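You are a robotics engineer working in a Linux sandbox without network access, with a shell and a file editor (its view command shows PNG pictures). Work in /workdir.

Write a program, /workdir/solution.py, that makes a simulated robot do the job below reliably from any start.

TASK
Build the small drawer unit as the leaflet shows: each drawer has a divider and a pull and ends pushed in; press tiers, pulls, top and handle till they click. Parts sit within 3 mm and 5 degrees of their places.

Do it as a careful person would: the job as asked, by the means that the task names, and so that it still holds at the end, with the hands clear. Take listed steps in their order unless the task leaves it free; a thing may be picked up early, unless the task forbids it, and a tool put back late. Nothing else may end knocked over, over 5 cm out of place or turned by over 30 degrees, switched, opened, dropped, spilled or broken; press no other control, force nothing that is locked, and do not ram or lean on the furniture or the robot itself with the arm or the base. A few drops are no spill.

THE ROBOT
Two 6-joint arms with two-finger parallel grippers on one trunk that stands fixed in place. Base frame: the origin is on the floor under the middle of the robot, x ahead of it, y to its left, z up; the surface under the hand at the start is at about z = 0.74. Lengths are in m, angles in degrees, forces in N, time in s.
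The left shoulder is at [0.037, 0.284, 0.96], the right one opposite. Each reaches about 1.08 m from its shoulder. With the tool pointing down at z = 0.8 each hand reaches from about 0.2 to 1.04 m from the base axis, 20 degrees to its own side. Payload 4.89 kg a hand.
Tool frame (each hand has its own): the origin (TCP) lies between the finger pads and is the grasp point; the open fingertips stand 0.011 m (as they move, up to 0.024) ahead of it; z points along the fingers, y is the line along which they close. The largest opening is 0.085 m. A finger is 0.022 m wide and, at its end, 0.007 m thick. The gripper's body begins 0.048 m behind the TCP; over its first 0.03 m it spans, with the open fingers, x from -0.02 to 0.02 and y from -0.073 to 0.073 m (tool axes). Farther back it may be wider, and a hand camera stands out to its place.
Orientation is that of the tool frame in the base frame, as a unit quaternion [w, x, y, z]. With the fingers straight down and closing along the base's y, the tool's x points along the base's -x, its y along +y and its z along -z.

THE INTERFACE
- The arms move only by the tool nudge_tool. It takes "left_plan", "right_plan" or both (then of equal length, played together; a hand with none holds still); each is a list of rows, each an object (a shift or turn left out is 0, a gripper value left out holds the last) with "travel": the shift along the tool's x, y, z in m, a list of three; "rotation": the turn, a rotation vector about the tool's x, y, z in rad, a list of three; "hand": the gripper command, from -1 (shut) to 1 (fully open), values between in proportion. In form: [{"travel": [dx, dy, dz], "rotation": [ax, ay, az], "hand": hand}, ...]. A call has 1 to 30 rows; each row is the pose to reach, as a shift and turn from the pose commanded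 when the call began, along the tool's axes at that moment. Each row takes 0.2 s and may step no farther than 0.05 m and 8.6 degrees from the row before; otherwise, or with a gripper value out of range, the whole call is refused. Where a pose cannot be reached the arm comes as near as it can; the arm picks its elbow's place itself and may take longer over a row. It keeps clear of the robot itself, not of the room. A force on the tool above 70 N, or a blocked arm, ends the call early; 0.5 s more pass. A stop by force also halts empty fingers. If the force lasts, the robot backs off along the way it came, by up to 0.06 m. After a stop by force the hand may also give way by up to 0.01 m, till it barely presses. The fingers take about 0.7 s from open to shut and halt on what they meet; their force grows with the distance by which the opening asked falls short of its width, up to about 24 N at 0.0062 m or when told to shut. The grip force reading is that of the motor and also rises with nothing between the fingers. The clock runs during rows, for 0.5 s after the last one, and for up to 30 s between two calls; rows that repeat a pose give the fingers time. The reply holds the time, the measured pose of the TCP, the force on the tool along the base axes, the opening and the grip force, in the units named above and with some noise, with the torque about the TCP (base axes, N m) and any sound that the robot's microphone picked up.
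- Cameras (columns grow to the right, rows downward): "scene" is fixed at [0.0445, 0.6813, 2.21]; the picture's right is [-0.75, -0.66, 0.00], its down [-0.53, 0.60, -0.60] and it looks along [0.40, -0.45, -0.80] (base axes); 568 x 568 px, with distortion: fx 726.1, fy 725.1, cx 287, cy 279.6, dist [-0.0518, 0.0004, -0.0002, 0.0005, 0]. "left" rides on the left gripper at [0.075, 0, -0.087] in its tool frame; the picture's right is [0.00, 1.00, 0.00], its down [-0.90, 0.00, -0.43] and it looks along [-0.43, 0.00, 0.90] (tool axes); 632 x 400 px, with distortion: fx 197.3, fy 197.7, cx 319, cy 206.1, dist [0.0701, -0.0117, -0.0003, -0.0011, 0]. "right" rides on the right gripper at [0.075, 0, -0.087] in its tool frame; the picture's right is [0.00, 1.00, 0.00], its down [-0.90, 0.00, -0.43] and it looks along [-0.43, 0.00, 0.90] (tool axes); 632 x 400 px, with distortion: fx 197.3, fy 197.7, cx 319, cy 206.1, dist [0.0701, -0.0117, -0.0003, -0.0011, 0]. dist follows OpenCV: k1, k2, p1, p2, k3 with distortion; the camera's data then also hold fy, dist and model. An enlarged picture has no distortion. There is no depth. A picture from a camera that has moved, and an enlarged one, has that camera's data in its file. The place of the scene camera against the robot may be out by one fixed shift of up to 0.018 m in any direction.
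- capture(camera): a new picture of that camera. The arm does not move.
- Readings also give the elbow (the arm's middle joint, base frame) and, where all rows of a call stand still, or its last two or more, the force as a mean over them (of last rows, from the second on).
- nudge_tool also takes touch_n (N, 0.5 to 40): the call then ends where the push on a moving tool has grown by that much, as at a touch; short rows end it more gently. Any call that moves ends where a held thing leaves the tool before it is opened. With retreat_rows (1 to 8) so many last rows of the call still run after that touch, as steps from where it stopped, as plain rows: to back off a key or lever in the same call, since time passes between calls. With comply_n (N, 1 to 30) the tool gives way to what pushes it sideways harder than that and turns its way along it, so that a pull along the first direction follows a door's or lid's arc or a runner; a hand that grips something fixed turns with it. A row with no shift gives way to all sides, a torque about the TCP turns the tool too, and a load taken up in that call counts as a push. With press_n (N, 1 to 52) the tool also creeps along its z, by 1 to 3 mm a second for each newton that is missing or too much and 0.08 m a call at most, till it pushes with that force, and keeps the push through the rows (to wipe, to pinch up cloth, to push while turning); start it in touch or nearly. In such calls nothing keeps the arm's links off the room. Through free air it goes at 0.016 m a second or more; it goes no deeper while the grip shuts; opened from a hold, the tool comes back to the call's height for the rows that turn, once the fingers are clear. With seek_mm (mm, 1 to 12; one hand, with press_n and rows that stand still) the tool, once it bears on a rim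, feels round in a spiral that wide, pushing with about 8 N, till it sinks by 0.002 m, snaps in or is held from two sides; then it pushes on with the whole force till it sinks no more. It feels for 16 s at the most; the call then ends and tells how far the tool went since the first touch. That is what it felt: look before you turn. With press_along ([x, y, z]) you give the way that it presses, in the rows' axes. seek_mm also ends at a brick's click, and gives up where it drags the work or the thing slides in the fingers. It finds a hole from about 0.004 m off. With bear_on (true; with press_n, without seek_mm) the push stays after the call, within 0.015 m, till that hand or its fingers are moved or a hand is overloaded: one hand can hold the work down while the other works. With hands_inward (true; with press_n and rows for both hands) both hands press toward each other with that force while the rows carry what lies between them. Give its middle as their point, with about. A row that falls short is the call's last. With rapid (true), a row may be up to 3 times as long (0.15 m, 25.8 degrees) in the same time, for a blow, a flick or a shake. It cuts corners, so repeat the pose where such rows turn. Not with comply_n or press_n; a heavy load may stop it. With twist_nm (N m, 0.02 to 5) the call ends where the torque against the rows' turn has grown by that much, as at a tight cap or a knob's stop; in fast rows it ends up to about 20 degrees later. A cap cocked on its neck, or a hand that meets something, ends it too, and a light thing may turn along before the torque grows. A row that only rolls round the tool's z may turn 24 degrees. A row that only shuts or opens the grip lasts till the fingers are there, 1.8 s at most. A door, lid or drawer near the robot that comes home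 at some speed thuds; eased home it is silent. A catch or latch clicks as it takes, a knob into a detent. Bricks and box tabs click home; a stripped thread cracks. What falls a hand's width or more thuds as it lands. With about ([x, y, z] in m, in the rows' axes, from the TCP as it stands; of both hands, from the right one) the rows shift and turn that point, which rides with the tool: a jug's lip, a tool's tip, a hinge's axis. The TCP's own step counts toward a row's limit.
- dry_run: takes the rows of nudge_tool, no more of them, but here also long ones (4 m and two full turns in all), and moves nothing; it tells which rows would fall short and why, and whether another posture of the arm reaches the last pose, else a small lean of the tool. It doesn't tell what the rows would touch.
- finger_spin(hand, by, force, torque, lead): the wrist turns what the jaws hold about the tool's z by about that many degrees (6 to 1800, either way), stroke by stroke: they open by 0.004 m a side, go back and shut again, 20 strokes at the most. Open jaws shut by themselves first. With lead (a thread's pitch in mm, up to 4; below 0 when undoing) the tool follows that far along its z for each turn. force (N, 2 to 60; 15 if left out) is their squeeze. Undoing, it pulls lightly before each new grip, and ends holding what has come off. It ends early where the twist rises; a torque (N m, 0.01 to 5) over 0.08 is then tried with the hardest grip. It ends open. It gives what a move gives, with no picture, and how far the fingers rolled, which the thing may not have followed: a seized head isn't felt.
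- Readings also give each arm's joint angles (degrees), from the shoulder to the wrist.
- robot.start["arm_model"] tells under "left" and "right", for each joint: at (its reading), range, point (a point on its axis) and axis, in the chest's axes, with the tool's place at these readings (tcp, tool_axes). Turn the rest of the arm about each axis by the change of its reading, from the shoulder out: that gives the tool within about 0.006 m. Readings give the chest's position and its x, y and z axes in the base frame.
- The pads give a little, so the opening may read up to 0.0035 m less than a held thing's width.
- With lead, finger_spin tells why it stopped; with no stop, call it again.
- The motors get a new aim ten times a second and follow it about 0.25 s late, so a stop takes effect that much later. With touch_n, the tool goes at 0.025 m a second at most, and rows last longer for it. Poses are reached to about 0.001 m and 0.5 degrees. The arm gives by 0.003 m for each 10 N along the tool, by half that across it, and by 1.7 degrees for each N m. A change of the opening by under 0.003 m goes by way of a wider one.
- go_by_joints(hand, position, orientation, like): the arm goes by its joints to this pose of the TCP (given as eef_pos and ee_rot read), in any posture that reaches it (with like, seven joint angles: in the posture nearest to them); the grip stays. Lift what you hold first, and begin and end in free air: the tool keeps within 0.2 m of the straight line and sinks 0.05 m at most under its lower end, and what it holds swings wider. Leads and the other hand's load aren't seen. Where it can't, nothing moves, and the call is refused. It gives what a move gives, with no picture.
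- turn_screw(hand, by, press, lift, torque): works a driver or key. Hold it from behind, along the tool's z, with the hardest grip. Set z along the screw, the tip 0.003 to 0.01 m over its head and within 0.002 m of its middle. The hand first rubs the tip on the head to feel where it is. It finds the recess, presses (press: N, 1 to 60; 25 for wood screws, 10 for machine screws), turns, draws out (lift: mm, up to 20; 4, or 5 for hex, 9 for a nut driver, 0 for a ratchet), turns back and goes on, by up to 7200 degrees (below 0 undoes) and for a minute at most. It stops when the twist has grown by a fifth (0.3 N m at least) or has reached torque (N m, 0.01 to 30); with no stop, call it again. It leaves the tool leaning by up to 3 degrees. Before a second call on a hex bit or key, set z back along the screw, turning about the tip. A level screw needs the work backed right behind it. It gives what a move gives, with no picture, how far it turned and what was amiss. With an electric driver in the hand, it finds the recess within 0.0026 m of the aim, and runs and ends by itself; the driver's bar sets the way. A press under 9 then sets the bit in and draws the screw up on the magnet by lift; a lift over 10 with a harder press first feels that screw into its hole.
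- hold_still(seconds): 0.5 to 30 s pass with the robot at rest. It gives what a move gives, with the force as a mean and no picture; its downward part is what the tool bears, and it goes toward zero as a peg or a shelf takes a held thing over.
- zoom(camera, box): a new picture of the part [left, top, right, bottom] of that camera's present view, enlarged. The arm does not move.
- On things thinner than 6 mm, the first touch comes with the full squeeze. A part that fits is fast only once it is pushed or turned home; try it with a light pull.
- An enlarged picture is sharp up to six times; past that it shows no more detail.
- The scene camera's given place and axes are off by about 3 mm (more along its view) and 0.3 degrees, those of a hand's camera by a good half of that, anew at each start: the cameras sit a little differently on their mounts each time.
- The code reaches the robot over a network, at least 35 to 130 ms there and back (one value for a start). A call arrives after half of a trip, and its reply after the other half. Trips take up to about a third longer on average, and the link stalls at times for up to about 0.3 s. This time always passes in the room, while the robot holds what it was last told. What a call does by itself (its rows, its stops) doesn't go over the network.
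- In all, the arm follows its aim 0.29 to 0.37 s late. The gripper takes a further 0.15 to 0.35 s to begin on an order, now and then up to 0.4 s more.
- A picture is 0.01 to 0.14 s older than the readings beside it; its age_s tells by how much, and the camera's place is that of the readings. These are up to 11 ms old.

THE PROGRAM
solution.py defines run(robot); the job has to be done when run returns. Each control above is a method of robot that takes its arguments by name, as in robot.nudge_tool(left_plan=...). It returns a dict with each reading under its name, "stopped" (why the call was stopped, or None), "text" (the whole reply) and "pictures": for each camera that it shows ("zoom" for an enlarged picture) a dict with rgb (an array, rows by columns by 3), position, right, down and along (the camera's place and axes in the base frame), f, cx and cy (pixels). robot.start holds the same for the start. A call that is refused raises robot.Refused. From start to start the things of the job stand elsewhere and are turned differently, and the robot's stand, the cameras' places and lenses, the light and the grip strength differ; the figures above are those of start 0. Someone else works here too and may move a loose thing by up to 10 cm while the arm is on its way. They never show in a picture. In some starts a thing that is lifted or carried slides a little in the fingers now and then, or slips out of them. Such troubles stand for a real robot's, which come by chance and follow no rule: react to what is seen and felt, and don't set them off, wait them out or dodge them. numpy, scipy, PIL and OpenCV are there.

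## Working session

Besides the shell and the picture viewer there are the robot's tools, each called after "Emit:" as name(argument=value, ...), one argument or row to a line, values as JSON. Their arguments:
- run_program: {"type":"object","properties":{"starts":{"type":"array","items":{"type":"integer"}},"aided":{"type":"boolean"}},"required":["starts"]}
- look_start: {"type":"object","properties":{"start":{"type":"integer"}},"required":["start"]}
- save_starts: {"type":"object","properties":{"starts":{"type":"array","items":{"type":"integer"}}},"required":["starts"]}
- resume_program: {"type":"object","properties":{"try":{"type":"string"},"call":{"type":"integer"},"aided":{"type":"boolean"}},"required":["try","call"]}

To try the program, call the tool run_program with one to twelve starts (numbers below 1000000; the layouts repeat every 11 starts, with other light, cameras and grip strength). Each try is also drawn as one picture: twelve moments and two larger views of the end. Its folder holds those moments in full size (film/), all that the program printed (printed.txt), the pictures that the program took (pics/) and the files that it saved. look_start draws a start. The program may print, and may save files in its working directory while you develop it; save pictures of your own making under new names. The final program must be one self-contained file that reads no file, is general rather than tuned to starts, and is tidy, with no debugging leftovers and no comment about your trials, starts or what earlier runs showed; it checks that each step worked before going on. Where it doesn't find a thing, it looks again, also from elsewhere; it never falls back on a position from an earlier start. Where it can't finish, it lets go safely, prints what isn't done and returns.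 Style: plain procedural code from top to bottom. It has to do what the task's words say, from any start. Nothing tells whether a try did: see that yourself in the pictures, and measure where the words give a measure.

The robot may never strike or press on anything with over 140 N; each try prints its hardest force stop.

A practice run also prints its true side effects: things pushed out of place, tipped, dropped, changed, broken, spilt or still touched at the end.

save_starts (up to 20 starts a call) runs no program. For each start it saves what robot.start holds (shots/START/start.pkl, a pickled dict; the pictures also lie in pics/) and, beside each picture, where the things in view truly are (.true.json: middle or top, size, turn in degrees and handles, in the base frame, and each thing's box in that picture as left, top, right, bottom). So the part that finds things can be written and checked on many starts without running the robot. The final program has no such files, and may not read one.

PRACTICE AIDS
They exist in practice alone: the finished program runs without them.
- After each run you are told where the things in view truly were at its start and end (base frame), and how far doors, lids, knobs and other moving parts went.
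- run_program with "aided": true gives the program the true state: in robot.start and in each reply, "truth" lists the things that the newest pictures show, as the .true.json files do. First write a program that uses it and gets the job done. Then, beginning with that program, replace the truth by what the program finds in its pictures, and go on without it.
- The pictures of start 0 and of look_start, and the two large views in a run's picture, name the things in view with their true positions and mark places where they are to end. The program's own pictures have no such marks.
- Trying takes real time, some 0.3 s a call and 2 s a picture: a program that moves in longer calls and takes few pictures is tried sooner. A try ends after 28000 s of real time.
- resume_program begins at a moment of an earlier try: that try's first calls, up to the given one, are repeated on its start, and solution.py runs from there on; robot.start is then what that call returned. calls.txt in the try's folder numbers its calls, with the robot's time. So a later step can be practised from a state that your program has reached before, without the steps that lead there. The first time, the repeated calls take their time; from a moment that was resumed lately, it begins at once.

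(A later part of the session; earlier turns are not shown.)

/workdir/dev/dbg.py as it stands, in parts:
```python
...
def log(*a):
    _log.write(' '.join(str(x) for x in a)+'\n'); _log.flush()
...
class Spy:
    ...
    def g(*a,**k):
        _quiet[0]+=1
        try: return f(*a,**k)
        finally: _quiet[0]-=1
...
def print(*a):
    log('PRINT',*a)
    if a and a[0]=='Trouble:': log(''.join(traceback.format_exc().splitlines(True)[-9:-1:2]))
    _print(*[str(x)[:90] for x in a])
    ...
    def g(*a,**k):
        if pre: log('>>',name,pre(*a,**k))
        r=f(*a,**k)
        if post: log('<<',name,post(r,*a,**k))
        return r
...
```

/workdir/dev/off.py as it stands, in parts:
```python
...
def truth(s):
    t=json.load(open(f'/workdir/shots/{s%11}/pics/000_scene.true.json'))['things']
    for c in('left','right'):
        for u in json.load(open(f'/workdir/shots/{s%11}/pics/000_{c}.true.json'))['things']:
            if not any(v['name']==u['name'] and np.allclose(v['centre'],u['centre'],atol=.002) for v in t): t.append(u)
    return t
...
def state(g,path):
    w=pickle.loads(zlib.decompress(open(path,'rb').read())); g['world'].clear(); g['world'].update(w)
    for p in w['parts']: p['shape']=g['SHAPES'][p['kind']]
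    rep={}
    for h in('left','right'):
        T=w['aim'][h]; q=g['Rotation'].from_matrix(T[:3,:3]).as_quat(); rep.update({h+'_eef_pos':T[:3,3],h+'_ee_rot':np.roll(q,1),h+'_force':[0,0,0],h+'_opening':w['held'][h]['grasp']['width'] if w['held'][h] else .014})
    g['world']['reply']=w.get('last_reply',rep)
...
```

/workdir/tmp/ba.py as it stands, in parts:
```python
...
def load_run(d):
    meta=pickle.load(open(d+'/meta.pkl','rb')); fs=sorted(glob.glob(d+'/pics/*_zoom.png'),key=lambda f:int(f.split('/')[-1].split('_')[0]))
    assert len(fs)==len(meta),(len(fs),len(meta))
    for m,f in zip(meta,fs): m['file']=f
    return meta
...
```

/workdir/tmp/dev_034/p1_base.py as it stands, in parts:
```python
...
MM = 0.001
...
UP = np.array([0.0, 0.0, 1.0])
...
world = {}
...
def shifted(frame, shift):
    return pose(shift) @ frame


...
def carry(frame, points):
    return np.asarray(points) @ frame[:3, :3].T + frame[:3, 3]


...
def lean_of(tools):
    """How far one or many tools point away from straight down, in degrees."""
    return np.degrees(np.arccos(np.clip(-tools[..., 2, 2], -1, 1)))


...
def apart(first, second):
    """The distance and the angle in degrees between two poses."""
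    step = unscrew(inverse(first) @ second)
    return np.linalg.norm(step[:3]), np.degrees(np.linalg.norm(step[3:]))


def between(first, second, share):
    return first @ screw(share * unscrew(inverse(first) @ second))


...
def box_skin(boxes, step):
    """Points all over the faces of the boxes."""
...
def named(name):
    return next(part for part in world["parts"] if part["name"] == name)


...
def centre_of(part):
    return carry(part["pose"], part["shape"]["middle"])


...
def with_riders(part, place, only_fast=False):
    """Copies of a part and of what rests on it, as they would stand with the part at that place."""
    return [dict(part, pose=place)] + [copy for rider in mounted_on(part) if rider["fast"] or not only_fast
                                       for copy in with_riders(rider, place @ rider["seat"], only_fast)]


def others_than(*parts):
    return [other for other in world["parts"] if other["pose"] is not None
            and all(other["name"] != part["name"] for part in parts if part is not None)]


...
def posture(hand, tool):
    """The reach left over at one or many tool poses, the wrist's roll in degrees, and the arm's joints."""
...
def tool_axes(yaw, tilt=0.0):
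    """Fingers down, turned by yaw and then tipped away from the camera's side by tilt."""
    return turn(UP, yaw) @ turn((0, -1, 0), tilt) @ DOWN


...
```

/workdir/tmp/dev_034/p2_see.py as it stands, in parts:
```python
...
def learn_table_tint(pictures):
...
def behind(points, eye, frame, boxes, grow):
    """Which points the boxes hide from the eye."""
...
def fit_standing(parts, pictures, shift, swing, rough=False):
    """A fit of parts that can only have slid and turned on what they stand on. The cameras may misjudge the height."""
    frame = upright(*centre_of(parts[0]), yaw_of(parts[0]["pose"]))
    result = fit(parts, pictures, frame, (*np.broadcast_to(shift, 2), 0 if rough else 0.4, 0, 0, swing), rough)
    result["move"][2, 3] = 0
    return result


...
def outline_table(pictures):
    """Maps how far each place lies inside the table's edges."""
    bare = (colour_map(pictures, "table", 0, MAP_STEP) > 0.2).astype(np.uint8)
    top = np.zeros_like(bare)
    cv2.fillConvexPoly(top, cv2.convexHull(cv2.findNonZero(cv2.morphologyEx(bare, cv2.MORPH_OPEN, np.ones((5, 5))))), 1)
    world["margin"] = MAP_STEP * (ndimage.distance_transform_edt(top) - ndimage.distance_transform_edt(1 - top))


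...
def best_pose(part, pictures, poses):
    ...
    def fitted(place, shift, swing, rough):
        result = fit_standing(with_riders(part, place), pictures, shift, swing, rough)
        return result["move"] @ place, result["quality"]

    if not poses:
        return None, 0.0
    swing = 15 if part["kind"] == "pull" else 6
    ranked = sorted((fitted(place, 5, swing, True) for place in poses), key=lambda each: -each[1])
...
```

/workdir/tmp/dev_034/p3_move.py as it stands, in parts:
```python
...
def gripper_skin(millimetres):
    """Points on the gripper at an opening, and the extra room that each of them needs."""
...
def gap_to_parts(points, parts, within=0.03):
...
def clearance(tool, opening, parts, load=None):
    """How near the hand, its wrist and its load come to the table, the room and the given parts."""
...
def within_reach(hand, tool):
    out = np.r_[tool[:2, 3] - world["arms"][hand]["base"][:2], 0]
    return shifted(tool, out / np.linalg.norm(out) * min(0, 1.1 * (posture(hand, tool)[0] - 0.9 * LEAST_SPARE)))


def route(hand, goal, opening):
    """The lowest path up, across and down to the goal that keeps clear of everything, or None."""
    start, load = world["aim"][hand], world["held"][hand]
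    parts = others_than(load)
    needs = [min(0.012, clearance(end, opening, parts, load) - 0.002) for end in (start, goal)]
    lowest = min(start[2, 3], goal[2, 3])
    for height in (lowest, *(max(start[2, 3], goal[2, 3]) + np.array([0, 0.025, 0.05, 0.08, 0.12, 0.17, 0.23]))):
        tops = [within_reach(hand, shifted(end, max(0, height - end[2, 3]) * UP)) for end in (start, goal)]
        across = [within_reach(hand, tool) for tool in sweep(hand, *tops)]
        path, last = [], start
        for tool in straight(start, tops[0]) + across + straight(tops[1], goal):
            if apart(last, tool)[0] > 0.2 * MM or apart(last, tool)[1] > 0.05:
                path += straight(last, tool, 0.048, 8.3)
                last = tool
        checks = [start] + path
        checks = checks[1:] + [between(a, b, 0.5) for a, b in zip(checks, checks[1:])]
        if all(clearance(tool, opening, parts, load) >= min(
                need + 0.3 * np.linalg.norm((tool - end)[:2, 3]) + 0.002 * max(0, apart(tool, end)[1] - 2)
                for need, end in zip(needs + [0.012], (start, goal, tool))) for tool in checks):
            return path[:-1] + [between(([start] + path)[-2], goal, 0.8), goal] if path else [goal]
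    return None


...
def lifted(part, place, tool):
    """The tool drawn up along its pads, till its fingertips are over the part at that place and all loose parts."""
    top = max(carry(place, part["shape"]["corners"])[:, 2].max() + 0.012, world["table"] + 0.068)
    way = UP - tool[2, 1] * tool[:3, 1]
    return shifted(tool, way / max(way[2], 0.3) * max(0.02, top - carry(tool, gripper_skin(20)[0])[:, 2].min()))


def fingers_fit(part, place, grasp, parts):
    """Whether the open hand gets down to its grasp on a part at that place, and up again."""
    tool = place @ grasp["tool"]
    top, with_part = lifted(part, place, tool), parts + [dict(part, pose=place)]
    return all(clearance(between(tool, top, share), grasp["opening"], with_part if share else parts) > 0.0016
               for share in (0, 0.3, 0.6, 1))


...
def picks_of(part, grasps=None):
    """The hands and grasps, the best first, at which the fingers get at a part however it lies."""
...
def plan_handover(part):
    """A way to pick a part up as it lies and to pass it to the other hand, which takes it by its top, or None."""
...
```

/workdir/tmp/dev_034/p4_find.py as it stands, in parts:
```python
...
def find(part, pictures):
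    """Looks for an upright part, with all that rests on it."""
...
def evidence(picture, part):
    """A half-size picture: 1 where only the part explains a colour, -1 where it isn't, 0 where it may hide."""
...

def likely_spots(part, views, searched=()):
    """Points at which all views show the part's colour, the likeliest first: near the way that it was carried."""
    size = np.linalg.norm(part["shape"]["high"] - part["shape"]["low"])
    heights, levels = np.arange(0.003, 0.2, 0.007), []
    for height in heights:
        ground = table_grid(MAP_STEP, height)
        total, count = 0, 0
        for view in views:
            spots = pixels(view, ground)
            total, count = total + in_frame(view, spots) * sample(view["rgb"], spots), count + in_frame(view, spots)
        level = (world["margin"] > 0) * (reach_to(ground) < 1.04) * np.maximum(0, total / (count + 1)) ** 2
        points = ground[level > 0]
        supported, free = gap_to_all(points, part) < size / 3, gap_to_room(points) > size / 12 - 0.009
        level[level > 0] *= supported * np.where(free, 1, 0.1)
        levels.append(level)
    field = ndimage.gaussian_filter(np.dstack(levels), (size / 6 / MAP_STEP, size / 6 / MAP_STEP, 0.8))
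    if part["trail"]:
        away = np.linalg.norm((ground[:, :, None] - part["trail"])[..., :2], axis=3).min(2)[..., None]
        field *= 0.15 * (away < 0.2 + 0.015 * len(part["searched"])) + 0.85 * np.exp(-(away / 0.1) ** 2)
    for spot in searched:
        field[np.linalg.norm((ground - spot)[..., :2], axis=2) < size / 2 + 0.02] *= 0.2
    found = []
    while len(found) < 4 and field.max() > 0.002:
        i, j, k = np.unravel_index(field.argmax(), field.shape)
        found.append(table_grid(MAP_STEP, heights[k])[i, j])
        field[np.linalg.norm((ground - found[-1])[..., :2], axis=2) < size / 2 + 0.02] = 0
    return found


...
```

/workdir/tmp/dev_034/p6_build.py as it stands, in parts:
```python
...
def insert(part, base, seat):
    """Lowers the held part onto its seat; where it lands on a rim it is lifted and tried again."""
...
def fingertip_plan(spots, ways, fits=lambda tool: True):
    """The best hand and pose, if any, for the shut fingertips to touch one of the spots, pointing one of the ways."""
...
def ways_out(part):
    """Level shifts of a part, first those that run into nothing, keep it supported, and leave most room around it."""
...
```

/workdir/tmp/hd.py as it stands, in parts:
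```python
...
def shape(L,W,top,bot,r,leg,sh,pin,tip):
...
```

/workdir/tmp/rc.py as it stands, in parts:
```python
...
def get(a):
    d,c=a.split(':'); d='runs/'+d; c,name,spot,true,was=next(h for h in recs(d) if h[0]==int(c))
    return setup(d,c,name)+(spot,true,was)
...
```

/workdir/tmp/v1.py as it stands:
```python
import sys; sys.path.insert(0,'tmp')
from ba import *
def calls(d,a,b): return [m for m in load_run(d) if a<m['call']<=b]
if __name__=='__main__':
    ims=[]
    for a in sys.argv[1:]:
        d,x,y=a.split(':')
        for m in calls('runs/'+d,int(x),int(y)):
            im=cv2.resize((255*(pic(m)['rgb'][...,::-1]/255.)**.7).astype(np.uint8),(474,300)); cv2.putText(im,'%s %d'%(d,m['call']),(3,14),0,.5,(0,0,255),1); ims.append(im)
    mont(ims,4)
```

```bash
cd /workdir && cat > tmp/t30.py <<'E'
import sys; sys.path.insert(0,'tmp')
from rc import *
state(g,'runs/036_start62/state_541.pkl')
part=named('handle'); print(part['pose'].round(3), part['astray'])
for shift in ways_out(part)[:10]:
    skin, centre = carry(part["pose"], box_skin(part["shape"]["boxes"], 0.003)), centre_of(part)
    spots = [centre + distance * shift / np.linalg.norm(shift) for distance in (0, 0.004, 0.008, 0.012)]
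    for spot in spots:
        spot[2] = skin[np.argsort(np.linalg.norm((skin - spot)[:, :2], axis=1))[:60], 2].max()
    hand, tool = fingertip_plan(
        spots, [tool_axes(yaw, tilt) for yaw in range(0, 360, 15) for tilt in (0, -15, 15, 30, 45)],
        lambda each: all(clearance(shifted(each, 0.003 * UP + step), 0, others_than(part)) > 0.002
                         for step in (0, shift, 0.03 * UP)))
    print(shift.round(3),hand)
    if hand:
        print(tool[:3,3].round(3),tool[:3,2].round(2),[round(1000*clearance(shifted(tool,z*UP),0,others_than()),1) for z in np.arange(0.01,.2,.01)], route(hand,shifted(tool,.07*UP),0) is not None)
print(list(itertools.islice(((h,round(lean_of(part['pose']@gr['tool'])),gr['width']) for h,gr in picks_of(part)),10)))
E
python tmp/t30.py; grep -n "hunt\|recognise\|best handle" runs/036_start62/log.txt | tail -14 | cut -c1-220
```

```text
[[ 0.409 -0.003  0.912  0.803]
 [-0.912  0.013  0.409  0.04 ]
 [-0.013 -1.     0.003  0.746]
 [ 0.     0.     0.     1.   ]] True
[0.023 0.039 0.   ] left
[0.836 0.067 0.773] [-0.35 -0.35 -0.87] [np.float64(2.5), np.float64(3.3), np.float64(3.3), np.float64(3.3), np.float64(3.3), np.float64(3.3), np.float64(3.3), np.float64(3.3), np.float64(3.3), np.float64(3.3), np.float64(3.3), np.float64(3.3), np.float64(4.6), np.float64(8.7), np.float64(16.5), np.float64(24.7), np.float64(25.0), np.float64(25.0), np.float64(25.0)] False
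[0.    0.045 0.   ] None
[0.039 0.022 0.   ] None
[0.045 0.    0.   ] None
[0.024 0.014 0.   ] None
[0.014 0.024 0.   ] left
[0.836 0.067 0.773] [-0.35 -0.35 -0.87] [np.float64(2.5), np.float64(3.3), np.float64(3.3), np.float64(3.3), np.float64(3.3), np.float64(3.3), np.float64(3.3), np.float64(3.3), np.float64(3.3), np.float64(3.3), np.float64(3.3), np.float64(3.3), np.float64(4.6), np.float64(8.7), np.float64(16.5), np.float64(24.7), np.float64(25.0), np.float64(25.0), np.float64(25.0)] False
[0.    0.028 0.   ] None
[0.028 0.    0.   ] None
[0.016 0.    0.   ] None
[0.014 0.008 0.   ] None
[]
605:<< hunt ([933.7, 215.4, 758.0], 'up', [0.0, -1.0, 0.0], 'yaw', 107, 'TRUE', [([934.0, 216.0, 757.0], -73.0, 90)])
640:== state 401 recognise divider 3 real 1346
641:>> recognise ([889.0, 215.0, 758.0], [([913.0, 216.0, 757.0], -73.0, 90)])
646:<< recognise ([912.5, 215.5, 757.6], 'up', [0.0, -1.0, 0.0], None)
751:== state 476 hunt handle real 1560
752:>> hunt handle
759:== state 485 recognise handle real 1587
760:>> recognise ([840.0, 35.0, 743.0], [([823.0, 47.0, 746.0], -65.0, 90)])
765:<< recognise ([822.8, 47.4, 746.4], 'up', [-0.01, -1.0, 0.0], None)
766:<< hunt ([822.8, 47.4, 746.4], 'up', [-0.01, -1.0, 0.0], 'yaw', -64, 'TRUE', [([823.0, 47.0, 746.0], -65.0, 90)])
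797:  best handle 1 q0.67
825:  best handle 1 q0.68
853:  best handle 1 q0.68
881:  best handle 1 q0.68
```

```bash
cd /workdir && grep -n '"handle"\|"pull"' -A3 dev/p1_base.py | head -50; python - <<'E'
import cv2,numpy as np
ims=[cv2.imread(f'runs/036_start61/fit{n}.jpg') for n in (114,117)]+[cv2.imread('runs/036_start71/fit054.jpg')]
print([i.shape for i in ims])
ims=[cv2.resize(i,(1400,int(i.shape[0]*1400/i.shape[1]))) for i in ims]
cv2.imwrite('tmp/a.png',np.vstack(ims))
E
```

```text
29:SYMMETRIC = ("divider", "tray", "handle")
30-TWO_FACED = ("tier", "drawer", "rack")
31-HOLLOW = ("tier", "drawer", "tray")
32:STEADY = ("tier", "drawer", "tray", "pull")
33-CAMERA_AT = np.array([0.075, 0.0, -0.087])
34-CAMERA_AXES = np.array([[0, 1, 0], [-0.9026, 0, -0.4305], [-0.4305, 0, 0.9026]]).T
35-
--
217:    return {"tier": tier, "drawer": drawer, "pull": pull, "divider": divider, "tray": tray,
218:            "handle": handle, "rack": rack}
219-
220-
221-SHAPES = make_shapes()
[(400, 1896, 3), (400, 1896, 3), (400, 1264, 3)]
```

View /workdir/tmp/a.png

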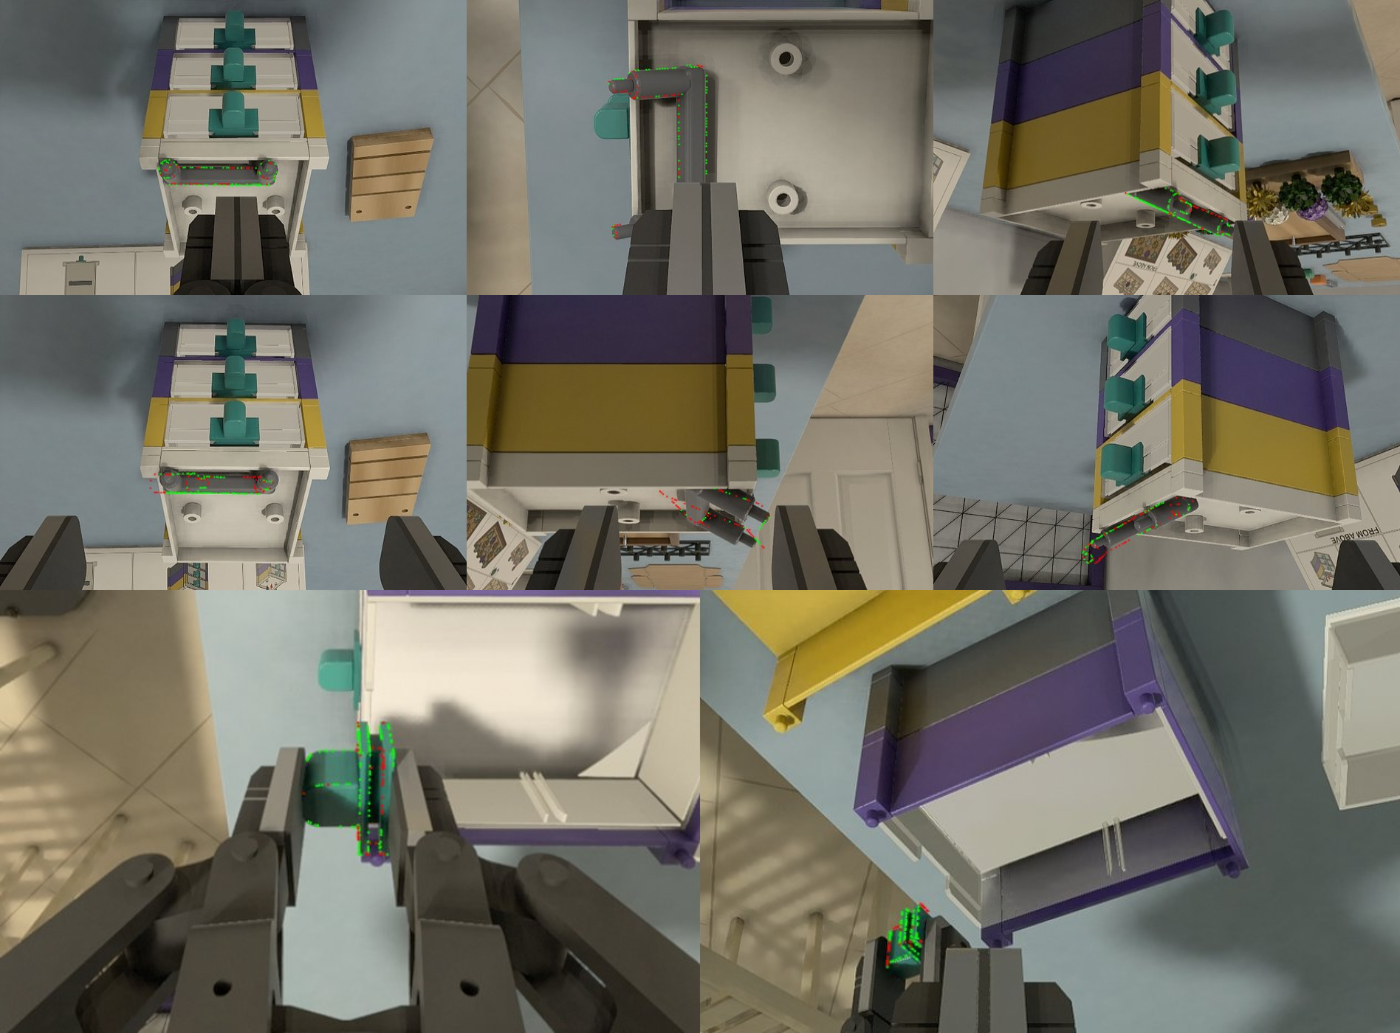

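```bash
cd /workdir && sed -n 186,219p dev/p1_base.py; python tmp/sum.py 036_start71 | cut -c1-260 | head -24; grep -n "pull 1" runs/036_start71/log.txt | cut -c1-200 | head -30
```

```text
        + mirrored([(42.6, 45, -63, 63, 2.4, 36), (12.3, 42.6, -63, -60.6, 26, 36),
                    (38.6, 42.6, 7.9, 10.3, 2.4, 35), (38.6, 42.6, 13.9, 16.3, 2.4, 35)], 0),
        keep=lambda point: abs(point[2] - 2.4) > 0.1)
    flanges = [(-15.9, 15.9, *span)
               for span in ((3.6, 4.8, 0, 18), (4.8, 6.1, 3, 18), (9.5, 10.8, 3, 18), (10.8, 12, 0, 18))]
    pull = make_shape(
        flanges + [(-11.9, 11.9, 6.1, 9.5, 8, 18)],
        cores=[(-6.3, 6.3, -7, 3.6, 0, 17.4), (-4.4, 4.4, -10.6, -7, 0, 17.4)],
        lines=[line for z in (0, 17.5) for line in
               [((-6.9, 3.6, z), (-6.5, -6.5, z)), ((6.9, 3.6, z), (6.5, -6.5, z)), ((-1, -12, z), (1, -12, z))]
               + arc(-1, -6.5, z, 5.5, 180, 270) + arc(1, -6.5, z, 5.5, 270, 360)]
        + [((-11.9, y, 18), (11.9, y, 18)) for y in (6.1, 9.5)],
        rods=[((x, -6.5, 0.5), (x, -6.5, 17), 5.5) for x in (-1, 1)], step=0.8,
        keep=lambda point: not (4 < point[1] < 11 and 0.1 < point[2] < 3.1))
    divider = make_shape([(-41.8, 41.8, -1.45, 1.45, 0, 30)], step=1.2)
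    tray = make_shape(
        [(-46, 46, -62, 62, 0, 3)] + mirrored([(-46, 46, 62, 65, 0, 16)], 1)
        + mirrored([(46, 49, -53, 53, 0, 16)] + mirrored([(46, 58, 53, 65, 0, 16)], 1), 0),
        cores=mirrored([(24, 36, -2.4, 2.4, 3, 13), (27.6, 32.4, -6, 6, 3, 13), (25.5, 34.5, -4.5, 4.5, 3, 13)], 0),
        lines=[line for x in (-30, 30) for radius in (6.55, 2.85) for line in arc(x, 0, 13.2, radius)],
        rods=[((x, 0, 4), (x, 0, 13), 6.5) for x in (-30, 30)])
    posts = [(x, low, high, radius) for x in (-30, 30) for low, high, radius in ((9, 31.4, 5.5), (0, 9, 2.5))]
    bar = [np.array(corner) for corner in itertools.product((-34, 34), (-3.3, 3.3), (33.4, 38.7))]
    handle = make_shape(
        [], cores=[(-36, 36, -3.3, 3.3, 33.4, 38.7), (-34, 34, -5.3, 5.3, 33.4, 38.7), (-34, 34, -3.3, 3.3, 31.4, 40.7)]
        + [(x - a * radius, x + a * radius, -b * radius, b * radius, low, high + 2)
           for x, low, high, radius in posts for a, b in ((0.88, 0.42), (0.42, 0.88))],
        lines=[line for x, low, _, radius in posts for line in arc(x, 0, low, radius)],
        rods=[((x, 0, low), (x, 0, high), radius) for x, low, high, radius in posts]
        + [(a, b, 2) for a, b in itertools.combinations(bar, 2) if (a != b).sum() == 1], step=1.2)
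    rack = make_shape([(-40, 40, -20, 130, 0, 16)])
    return {"tier": tier, "drawer": drawer, "pull": pull, "divider": divider, "tray": tray,
            "handle": handle, "rack": rack}

## 036_start71 == end real 2062
@0 take_stock None n0   lost[]
@21 grey tier [grey tier r t0 w3] n1 e0.78 c0.89  down[740, -60]
@33 drawer [drawer 1 r t0 w2.4] n0 e0.82 c0.93  !DROP drawer 1 2 !Trouble: the right hand was stopped on its way: the held thing left the tool
@41 take_stock None n0 e0.75 c0.98  lost['drawer 1']
@64 drawer [drawer 1 r t0 w2.4] n2 e0.60 c0.73  ok
@82 pull [pull 1 r t0 w24] n0 e0.72 c0.92  !DROP pull 1 8 !Trouble: the right hand was stopped on its way: the held thing left the tool
@90 take_stock None n0 e0.64 c0.77  lost['pull 1']
@113 pull [pull 1 r t30 w13.3] n1 e0.46 c0.62  down[675, -210]
@141 divider [divider 3 l t0 w2.9] n1 e0.67 c0.69  off[0.3, 0.7, -0.1, 1.49, -0.2, -0.27]
@157 purple tier [purple tier l t0 w3] n1 e0.62 c0.84  off[0.0, -0.1, 1.4, 0.06, 0.26, 0.04] PRESS snap ok
@180 drawer [drawer 2 r t0 w2.4] n2 e0.63 c0.60  ok
@198 pull [pull 1 r t0 w24] n14 e0.61 c0.63  SLID[-0.2, 0.0, 0.0, 0.17, -1.71, -0.21] SLID[-0.1, 0.2, 0.0, 0.64, -1.96, -0.29] SLID[-0.2, 0.0, 0.2, 0.22, -1.72, -0.25] SLID[-0.3, -0.1, 0.1, -0.28, -1.67, -0.12] SLID[-0.3, -0.1, 0.1, -0.25, -1.64, -0.05] !Troub
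@265 take_stock None n0   lost[]
@281 pull n14 e0.59 c0.63  SLID[-0.3, 0.0, 0.3, 0.1, -1.52, -0.13] SLID[-0.2, 0.1, 0.1, 0.32, -1.9, -0.08] SLID[-0.3, 0.1, 0.2, 0.45, -1.63, -0.13] SLID[-0.2, 0.2, 0.1, 0.68, -2.01, -0.08] SLID[-0.3, 0.0, 0.1, 0.18, -1.72, -0.16] SLID[-0.4, -0.2, 0.3, -0.52, -
@344 take_stock None n1 e0.65 c0.88  lost['pull 1']
@372 pull [pull 1 r t0 w24] n0 e0.69 c0.75 
@389 pull n1 e0.66 c0.81  down[675, 255]
@396 pull [pull 1 l t0 w24] n1 e0.61 c0.78  snap off[0.1, -0.0, 1.4, -0.69, -0.13, -0.17]
@412 divider [divider 2 l t0 w2.9] n0 e0.77 c0.92  !DROP divider 2 0 !Trouble: the left hand was stopped on its way: the held thing left the tool
@421 take_stock None n0 e0.83 c0.87  lost['divider 2']
@444 divider [divider 1 l t0 w2.9] n1 e0.65 c0.76  off[-0.3, -0.1, 1.8, -0.02, -0.98, 0.02]
@461 yellow tier [yellow tier l t0 w3] n0 e0.83 c0.96  !DROP yellow tier 0 !Trouble: the left hand was stopped on its way: the held thing left the tool
@469 take_stock None n0 e0.79 c0.95  lost['yellow tier']
15:  best pull 1 12 q0.54
23:<< survey [('grey tier', [702.0, -100.0, 740.0, -75]), ('yellow tier', [710.0, 75.0, 740.0, -88]), ('purple tier', [700.0, 260.0, 740.0, 124]), ('top tray', [916.0, 51.0, 740.0, 27]), ('drawer 1', 
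34:  best pull 1 1 q0.60
92:  best pull 1 1 q0.55
100:<< survey [('grey tier', [740.0, -59.0, 740.0, -90]), ('yellow tier', [711.0, 77.0, 740.0, -88]), ('purple tier', [702.0, 262.0, 740.0, 124]), ('top tray', [917.0, 53.0, 740.0, 27]), ('drawer 1', 
146:>> pick_up ('pull 1', 'right', 'tilt', 0, 'w', 24.0, [0.0, 0.0, 27.0], 0.1)
148:  fit13 pull 1 ['r'] e0.72 c0.92 [389] [-0.1, -0.1, 0.1, 0.0, 0.0, -0.39]
152:PRINT DROP pull 1 8
185:<< survey [('grey tier', [740.0, -60.0, 740.0, -90]), ('yellow tier', [710.0, 77.0, 740.0, -88]), ('purple tier', [702.0, 262.0, 740.0, 124]), ('top tray', [916.0, 53.0, 740.0, 27]), ('drawer 2', 
186:== state 105 hunt pull 1 real 387
187:>> hunt pull 1
193:== state 113 recognise pull 1 real 417
196:  fit14 pull 1 ['l', 'r', 'l', 'r'] e0.64 c0.77 [320, 252, 348, 211] [0.0, 0.0, 0.0, -0.0, -0.0, 0.0]
203:>> set_down ('pull 1', [675.0, -210.0, 739.9, 0.0, 0.0, 60.0])
204:>> pick_up ('pull 1', 'right', 'tilt', 30, 'w', 13.3, [-0.0, -31.0, 23.0], 7.8)
209:  fit17 pull 1 ['r'] e0.51 c0.80 [225] [0.4, -0.9, 0.0, 0.0, 0.0, -0.16]
210:  fit18 pull 1 ['r'] e0.51 c0.81 [227] [0.5, -1.0, -0.0, 0.0, 0.0, -0.17]
215:  fit19 pull 1 ['r'] e0.46 c0.62 [166] [-0.0, -0.1, 0.5, -1.08, 1.36, 0.41]
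216:  fit20 pull 1 ['r'] e0.62 c0.66 [211] [-0.7, -0.1, 1.0, -0.47, 0.32, 0.86]
224:  fit21 pull 1 ['r'] e0.55 c0.81 [252] [0.3, 0.3, -0.1, 0.0, 0.0, 0.01]
339:>> pick_up ('pull 1', 'right', 'tilt', 0, 'w', 24.0, [0.0, 0.0, 27.0], 0.5)
341:  fit53 pull 1 ['r'] e0.64 c0.90 [354] [0.4, -0.1, 0.1, 0.0, 0.0, 0.35]
347:  fit54 pull 1 ['r', 'l'] e0.62 c0.83 [267, 164] [-0.5, 0.0, 0.2, 0.24, -1.29, -0.14]
367:  fit57 pull 1 ['r', 'l'] e0.65 c0.84 [258, 188] [-0.0, -0.0, -0.2, -0.33, -0.2, -0.09]
383:  fit60 pull 1 ['r', 'l'] e0.64 c0.84 [264, 181] [-0.0, -0.0, 0.1, 0.18, -0.22, -0.2]
401:  fit63 pull 1 ['r', 'l'] e0.62 c0.82 [253, 182] [0.1, 0.0, -0.0, 0.64, -0.25, -0.28]
417:  fit66 pull 1 ['r', 'l'] e0.61 c0.84 [252, 172] [-0.1, -0.0, 0.2, 0.22, 0.24, -0.25]
433:  fit69 pull 1 ['r', 'l'] e0.62 c0.83 [255, 172] [-0.1, -0.0, -0.1, -0.28, 0.04, -0.12]
449:  fit72 pull 1 ['r', 'l'] e0.64 c0.83 [258, 177] [0.1, -0.0, -0.0, -0.25, 0.03, -0.06]
467:PRINT Trouble: the pull 1 does not go onto its seat
```

```bash
cd /workdir && sed -n 193,203p runs/036_start71/log.txt | cut -c1-200; grep -n "recognise pull 1" -A8 runs/036_start71/log.txt | tail -10 | cut -c1-200; echo; grep -h "<< hunt" -B12 runs/03[0-6]_start*/log.txt | grep -A12 "recognise pull" | grep "<< hunt" | cut -c1-170
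```

```text
== state 113 recognise pull 1 real 417
>> recognise ([705.0, -40.0, 750.0], [([707.0, -42.0, 758.0], 3.0, 90)])
<< likely_spots [[705.0, -40.0, 750.0], [680.0, -5.0, 743.0]]
  fit14 pull 1 ['l', 'r', 'l', 'r'] e0.64 c0.77 [320, 252, 348, 211] [0.0, 0.0, 0.0, -0.0, -0.0, 0.0]
<< fit_freely ([0.64, 0.77, 605.02], [707.1, -42.3, 757.6], [-0.02, -1.0, -0.01], 'gap', 0.6, True)
<< fit_freely  likeness 1.42
<< recognise ([707.1, -42.3, 757.6], 'up', [-0.02, -1.0, -0.01], 'drawer 1')
<< hunt ([707.1, -42.3, 757.6], 'up', [-0.02, -1.0, -0.01], 'yaw', -175, 'TRUE', [([707.0, -42.0, 758.0], 3.0, 90)])
== state 113 pull real 424
>> advance pull
>> set_down ('pull 1', [675.0, -210.0, 739.9, 0.0, 0.0, 60.0])
--
659:== state 372 recognise pull 1 real 1193
660->> recognise ([725.0, -240.0, 743.0], [([720.0, -239.0, 749.0], 90.0, 180)])
661-<< likely_spots [[725.0, -240.0, 743.0], [670.0, -65.0, 771.0], [680.0, -10.0, 764.0]]
662-  fit96 pull 1 ['r', 'r', 'r', 'l'] e0.65 c0.88 [300, 345, 376, 338] [0.0, 0.0, -0.0, 0.01, 0.0, 0.0]
663-<< fit_freely ([0.65, 0.88, 654.87], [720.5, -238.9, 749.2], [0.0, 0.0, -1.0], 'gap', 0.3, True)
664-<< fit_freely  likeness 1.56
665-<< recognise ([720.5, -238.9, 749.2], 'up', [0.0, 0.0, -1.0], None)
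666-<< hunt ([720.5, -238.9, 749.2], 'up', [0.0, 0.0, -1.0], 'yaw', -149, 'TRUE', [([720.0, -239.0, 749.0], 90.0, 180)])
667-== state 372 pull real 1198

<< hunt ([1001.4, -373.8, 749.7], 'up', [-0.0, -0.01, 1.0], 'yaw', 167, 'TRUE', [([1002.0, -373.0, 749.0], 167.0, 0)])
<< hunt ([692.3, -160.0, 749.3], 'up', [0.0, -0.01, 1.0], 'yaw', 168, 'TRUE', [([693.0, -159.0, 749.0], 168.0, 0)])
<< hunt ([700.3, -230.6, 751.4], 'up', [-0.01, -0.02, 1.0], 'yaw', -131, 'TRUE', [([700.0, -230.0, 752.0], -131.0, 0)])
<< hunt ([810.6, -144.4, 749.2], 'up', [0.01, 0.0, 1.0], 'yaw', -11, 'TRUE', [([810.0, -145.0, 749.0], -10.0, 0)])
<< hunt ([779.3, -360.4, 749.4], 'up', [0.0, -0.01, 1.0], 'yaw', -90, 'TRUE', [([778.0, -360.0, 749.0], -90.0, 0)])
<< hunt ([896.9, -282.6, 749.4], 'up', [-0.0, -0.02, 1.0], 'yaw', -149, 'TRUE', [([897.0, -282.0, 749.0], -148.0, 0)])
<< hunt ([880.0, -186.5, 751.3], 'up', [0.81, 0.58, -0.0], 'yaw', 65, 'TRUE', [([881.0, -186.0, 751.0], 10.0, 90)])
<< hunt ([738.8, -211.4, 752.6], 'up', [-0.01, -1.0, -0.01], 'yaw', -2, 'TRUE', [])
<< hunt ([725.3, -204.4, 748.6], 'up', [-0.0, -0.01, 1.0], 'yaw', -141, 'TRUE', [])
<< hunt ([955.8, -477.1, 748.7], 'up', [0.01, -0.01, 1.0], 'yaw', -18, 'TRUE', [([955.0, -478.0, 749.0], -18.0, 0)])
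<< hunt ([781.9, -174.1, 751.1], 'up', [-0.81, 0.58, 0.0], 'yaw', 109, 'TRUE', [([783.0, -174.0, 751.0], 163.0, 90)])
<< hunt ([961.4, -218.8, 750.7], 'up', [-0.81, 0.58, -0.0], 'yaw', -79, 'TRUE', [([961.0, -219.0, 751.0], -24.0, 90), ([960.0, -258.0, 749.0], 125.0, 0)])
<< hunt ([635.8, 24.8, 821.9], 'up', [0.02, 0.14, 0.99], 'yaw', -83, 'TRUE', [([629.0, 28.0, 770.0], -90.0, 0), ([635.0, 24.0, 822.0], -83.0, 9)])
<< hunt ([641.7, -407.2, 748.8], 'up', [-0.01, 0.01, -1.0], 'yaw', -17, 'TRUE', [([641.0, -407.0, 749.0], 61.0, 180)])
<< hunt ([655.6, -338.2, 749.4], 'up', [0.0, -0.0, -1.0], 'yaw', -178, 'TRUE', [([657.0, -338.0, 749.0], -75.0, 180)])
<< hunt ([851.9, -420.8, 748.6], 'up', [-0.01, -0.0, -1.0], 'yaw', -32, 'TRUE', [([875.0, -470.0, 749.0], 70.0, 0), ([852.0, -421.0, 749.0], 152.0, 180), ([850.0, -368.0,
<< hunt None
<< hunt None
<< hunt ([992.1, -374.4, 749.6], 'up', [0.0, -0.01, 1.0], 'yaw', 39, 'TRUE', [([992.0, -375.0, 749.0], 39.0, 0)])
<< hunt ([1015.4, -365.0, 751.8], 'up', [0.01, -1.0, -0.01], 'yaw', -9, 'TRUE', [([1015.0, -365.0, 752.0], -8.0, 90)])
<< hunt ([745.0, -283.9, 750.9], 'up', [0.81, 0.58, 0.0], 'yaw', -57, 'TRUE', [([745.0, -285.0, 751.0], -111.0, 90)])
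<< hunt ([707.1, -42.3, 757.6], 'up', [-0.02, -1.0, -0.01], 'yaw', -175, 'TRUE', [([707.0, -42.0, 758.0], 3.0, 90)])
<< hunt ([720.5, -238.9, 749.2], 'up', [0.0, 0.0, -1.0], 'yaw', -149, 'TRUE', [([720.0, -239.0, 749.0], 90.0, 180)])
```

```bash
cd /workdir && cat tmp/v1.py | head -30; nproc; cat > tmp/ed.py <<'E'
import sys; sys.path.insert(0,'dev'); from sub import *
sub('p2_see.py','''        result = fit_standing(with_riders(part, place), pictures, shift, swing, rough)
        return result["move"] @ place, result["quality"]
''','''        result = fit_standing(with_riders(part, place), pictures, shift, swing, rough)
        place = result["move"] @ place
        taken = any(other["kind"] == part["kind"] and apart(other["pose"], place)[0] < 0.012
                    for other in others_than(part))
        return place, 0.0 if taken else result["quality"]
''')
E
python tmp/ed.py; grep -n "def others_than" -A4 dev/p1_base.py;  grep -n "def lose" -A10 dev/p1_base.py; grep -n "def put" -A10 dev/p1_base.py; ls runs/035_start66/state_00*
```

```text
import sys; sys.path.insert(0,'tmp')
from ba import *
def calls(d,a,b): return [m for m in load_run(d) if a<m['call']<=b]
if __name__=='__main__':
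    ims=[]
    for a in sys.argv[1:]:
        d,x,y=a.split(':')
        for m in calls('runs/'+d,int(x),int(y)):
            im=cv2.resize((255*(pic(m)['rgb'][...,::-1]/255.)**.7).astype(np.uint8),(474,300)); cv2.putText(im,'%s %d'%(d,m['call']),(3,14),0,.5,(0,0,255),1); ims.append(im)
    mont(ims,4)
2
299:def others_than(*parts):
300-    return [other for other in world["parts"] if other["pose"] is not None
301-            and all(other["name"] != part["name"] for part in parts if part is not None)]
302-
303-
282:def lose(part):
283-    part["trail"] += list(np.linspace(part["trail"][0], centre_of(part), 20)) if holder_of(part) else [centre_of(part)]
284-    part.update(last=part["pose"], base=None)
285-    put(part, None)
286-
287-
288-def mount(part, base, seat):
289-    part.update(base=base, seat=seat)
290-    put(part, None if base["pose"] is None else base["pose"] @ seat)
291-
292-
275:def put(part, place):
276-    """Notes where a part is, or None if that isn't known; what rests on it goes along."""
277-    part["pose"] = place
278-    for rider in mounted_on(part):
279-        put(rider, None if place is None else place @ rider["seat"])
280-
281-
282-def lose(part):
283-    part["trail"] += list(np.linspace(part["trail"][0], centre_of(part), 20)) if holder_of(part) else [centre_of(part)]
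284-    part.update(last=part["pose"], base=None)
285-    put(part, None)
runs/035_start66/state_000.pkl
```

```bash
cd /workdir && cat > tmp/t31.py <<'E'
import sys; sys.path.insert(0,'tmp')
from rc import *
k=int(sys.argv[1])
for d in sorted(glob.glob('runs/035_*')+glob.glob('runs/036_*'))[k::2]:
    state(g,d+'/state_000.pkl'); M=load_run(d); P=[pic(m) for m in M[:8]]
    learn_table_tint(P); outline_table(P)
    Q=[]; bp=g['best_pose']
    def b2(*a): r=bp(*a); Q.append(r[1]); return r
    g['best_pose']=b2
    pulls=[p for p in world['parts'] if p['kind']=='pull']
    for p in pulls: find(p,P)
    g['best_pose']=bp
    T=[t for t in truth(int(d.split('start')[1])) if 'pull' in t['name']]
    was=eval(next(l for l in open(d+'/log.txt') if l.startswith('<< survey'))[10:]); was=[p for n,p in was if 'pull' in n and p]
    dup=min(np.hypot(a[0]-b[0],a[1]-b[1]) for a,b in itertools.combinations(was,2))<12
    print(d[5:],'DUP' if dup else '   ',np.round(Q,2),[None if p['pose'] is None else min((round(1000*np.linalg.norm(centre_of(p)[:2]-t['centre'][:2])),i) for i,t in enumerate(T)) for p in pulls],flush=True)
E
(python tmp/t31.py 0 > tmp/o0.txt 2>&1 & python tmp/t31.py 1 > tmp/o1.txt 2>&1; wait); cat tmp/o0.txt tmp/o1.txt
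```

```text
035_start56     [0.64 0.57 0.56] [(1, 0), (1, 2), (1, 1)]
035_start60     [0.6  0.59 0.59] [(2, 1), (3, 2), (3, 0)]
035_start66     [0.7  0.63 0.6 ] [(1, 1), (1, 0), (4, 2)]
035_start68     [0.58 0.53 0.53] [(1, 2), (0, 1), (1, 0)]
035_start70 DUP [0.65 0.56 0.54] [(4, 2), (3, 0), (6, 1)]
035_start72     [0.57 0.56 0.5 ] [(0, 1), (1, 2), (2, 0)]
036_start54 DUP [0.64 0.59 0.56] [(0, 2), (1, 1), (1, 0)]
036_start57     [0.61 0.59 0.58] [(2, 0), (3, 1), (3, 2)]
036_start61     [0.69 0.67 0.56] [(2, 2), (2, 1), (2, 0)]
036_start63 DUP [0.65 0.61 0.48] [(2, 1), (1, 0), (1, 2)]
036_start67     [0.7  0.64 0.6 ] [(2, 0), (2, 1), (2, 2)]
036_start70 DUP [0.67 0.56 0.53] [(4, 2), (3, 0), (6, 1)]
035_start59 DUP [0.62 0.59 0.49] [(5, 2), (3, 0), (2, 1)]
035_start64     [0.63 0.6  0.56] [(1, 2), (1, 0), (1, 1)]
035_start67     [0.7  0.65 0.6 ] [(2, 0), (2, 1), (2, 2)]
035_start69     [0.55 0.52 0.43] [(0, 2), (1, 1), (2, 0)]
035_start71     [0.54 0.52 0.52] [(3, 0), (2, 2), (1, 1)]
035_start73     [0.67 0.64 0.59] [(1, 1), (1, 0), (0, 2)]
036_start55     [0.57 0.56 0.53] [(4, 0), (2, 1), (3, 2)]
036_start58 DUP [0.64 0.63 0.61] [(1, 1), (2, 2), (2, 0)]
036_start62     [0.67 0.62 0.61] [(3, 1), (4, 0), (3, 2)]
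036_start64     [0.64 0.58 0.58] [(1, 2), (1, 0), (1, 1)]
036_start69 DUP [0.57 0.55 0.44] [(0, 2), (1, 1), (2, 0)]
036_start71     [0.54 0.53 0.51] [(2, 0), (1, 1), (2, 2)]
```

```bash
cd /workdir && cat > tmp/ed.py <<'E'
import sys; sys.path.insert(0,'dev'); from sub import *
sub('p3_move.py','''    lowest = min(start[2, 3], goal[2, 3])
    for height in (lowest, *(max(start[2, 3], goal[2, 3]) + np.array([0, 0.025, 0.05, 0.08, 0.12, 0.17, 0.23]))):
''','''    low, high = sorted((start[2, 3], goal[2, 3]))
    for height in (low, *(high + np.array([0, 0.025, 0.05, 0.08, 0.12, 0.17, 0.23])), *np.linspace(low, high, 5)[1:-1]):
''')
sub('p3_move.py','''    """Whether the open hand gets down to its grasp on a part at that place, and up again."""
    tool = place @ grasp["tool"]
    top, with_part = lifted(part, place, tool), parts + [dict(part, pose=place)]
    return all(clearance(between(tool, top, share), grasp["opening"], with_part if share else parts) > 0.0016
               for share in (0, 0.3, 0.6, 1))
''','''    """Whether the open hand gets down to its grasp on a part at that place, and closes on nothing else."""
    tool = place @ grasp["tool"]
    top, with_part = lifted(part, place, tool), parts + [dict(part, pose=place)]
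    return (all(clearance(between(tool, top, share), grasp["opening"], with_part if share else parts) > 0.0016
                for share in (0, 0.3, 0.6, 1))
            and gap_to_parts(carry(tool, gripper_skin(round(grasp["width"] / MM))[0]), parts).min() > 0.0005)
''')
sub('p4_find.py','''def likely_spots(part, views, searched=()):''','''def is_shut_in(points):
    """Which points have some of the unit above them."""
    return np.any([np.zeros(len(points))] + [behind(points, 100 * UP, part["pose"], part["shape"]["boxes"], 0)
                                             for part in others_than() if part["placed"]], axis=0)


def likely_spots(part, views, searched=()):''')
sub('p4_find.py','''        level[level > 0] *= supported * np.where(free, 1, 0.1)''','''        level[level > 0] *= supported * np.where(free & ~is_shut_in(points), 1, 0.1)''')
E
python tmp/ed.py; python tmp/t30.py | grep -o "^\[0.8.*\] \[-.\{18\}\|True$\|False$" ; cat > tmp/t32.py <<'E'
import sys; sys.path.insert(0,'tmp')
from rc import *
d='runs/036_start61'
state(g,d+'/state_426.pkl'); part=named('handle'); print(part['pose'] is not None)
if part['pose'] is not None:
    for h,gr in itertools.islice(picks_of(part),6):
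        tool=part['pose']@gr['tool']; print(h,round(lean_of(tool)),gr['width'],tool[:3,3].round(4),gap_to_parts(carry(tool, gripper_skin(round(gr["width"] / MM))[0]), others_than(part)).min())
    p=plan_handover(part); print(p and (p['hand'],p['grasp']['width']))
part,far,near,spot,true,was=get('036_start61:454')
t=time.time(); print(np.round(likely_spots(part,[evidence(p,part) for p in far]),3),time.time()-t)
E
python tmp/t32.py
```

```text
True
[0.836 0.067 0.773] [-0.35 -0.35 -0.87] 
False
[0.836 0.067 0.773] [-0.35 -0.35 -0.87] 
False
True
None
[[ 0.71   0.02   0.884]
 [ 0.71  -0.045  0.772]
 [ 0.6   -0.015  0.758]
 [ 0.695  0.08   0.905]] 0.9875895977020264
```

```bash
cd /workdir && cat >> tmp/t30.py <<'E'
shift=np.array([.0225,.039,0])
spots = [centre + distance * shift / np.linalg.norm(shift) for distance in (0, 0.004, 0.008, 0.012)]
for spot in spots: spot[2] = skin[np.argsort(np.linalg.norm((skin - spot)[:, :2], axis=1))[:60], 2].max()
hand, tool = fingertip_plan(spots, [tool_axes(yaw, tilt) for yaw in range(0, 360, 15) for tilt in (0, -15, 15, 30, 45)],
        lambda each: all(clearance(shifted(each, 0.003 * UP + step), 0, others_than(part)) > 0.002 for step in (0, shift, 0.03 * UP)))
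for z in np.arange(0,.3,.03):
    t=shifted(tool,z*UP); w=within_reach(hand,t); print(round(z,2),round(float(posture(hand,t)[0]),3),(w-t)[:3,3].round(3),round(clearance(w,0,others_than()),4))
E
python tmp/t30.py | tail -10; grep -n "LEAST_SPARE =" dev/p1_base.py
```

```text
0.0 0.017 [0. 0. 0.] -0.0021
0.03 0.015 [0. 0. 0.] 0.0033
0.06 0.011 [0. 0. 0.] 0.0033
0.09 0.006 [0. 0. 0.] 0.0033
0.12 0.0 [-0.003  0.002  0.   ] 0.0012
0.15 -0.007 [-0.01   0.005  0.   ] 0.0131
0.18 -0.015 [-0.018  0.008  0.   ] 0.025
0.21 -0.024 [-0.027  0.012  0.   ] 0.025
0.24 -0.034 [-0.037  0.017  0.   ] 0.025
0.27 -0.044 [-0.048  0.022  0.   ] 0.025
26:LEAST_SPARE = 0.004
```

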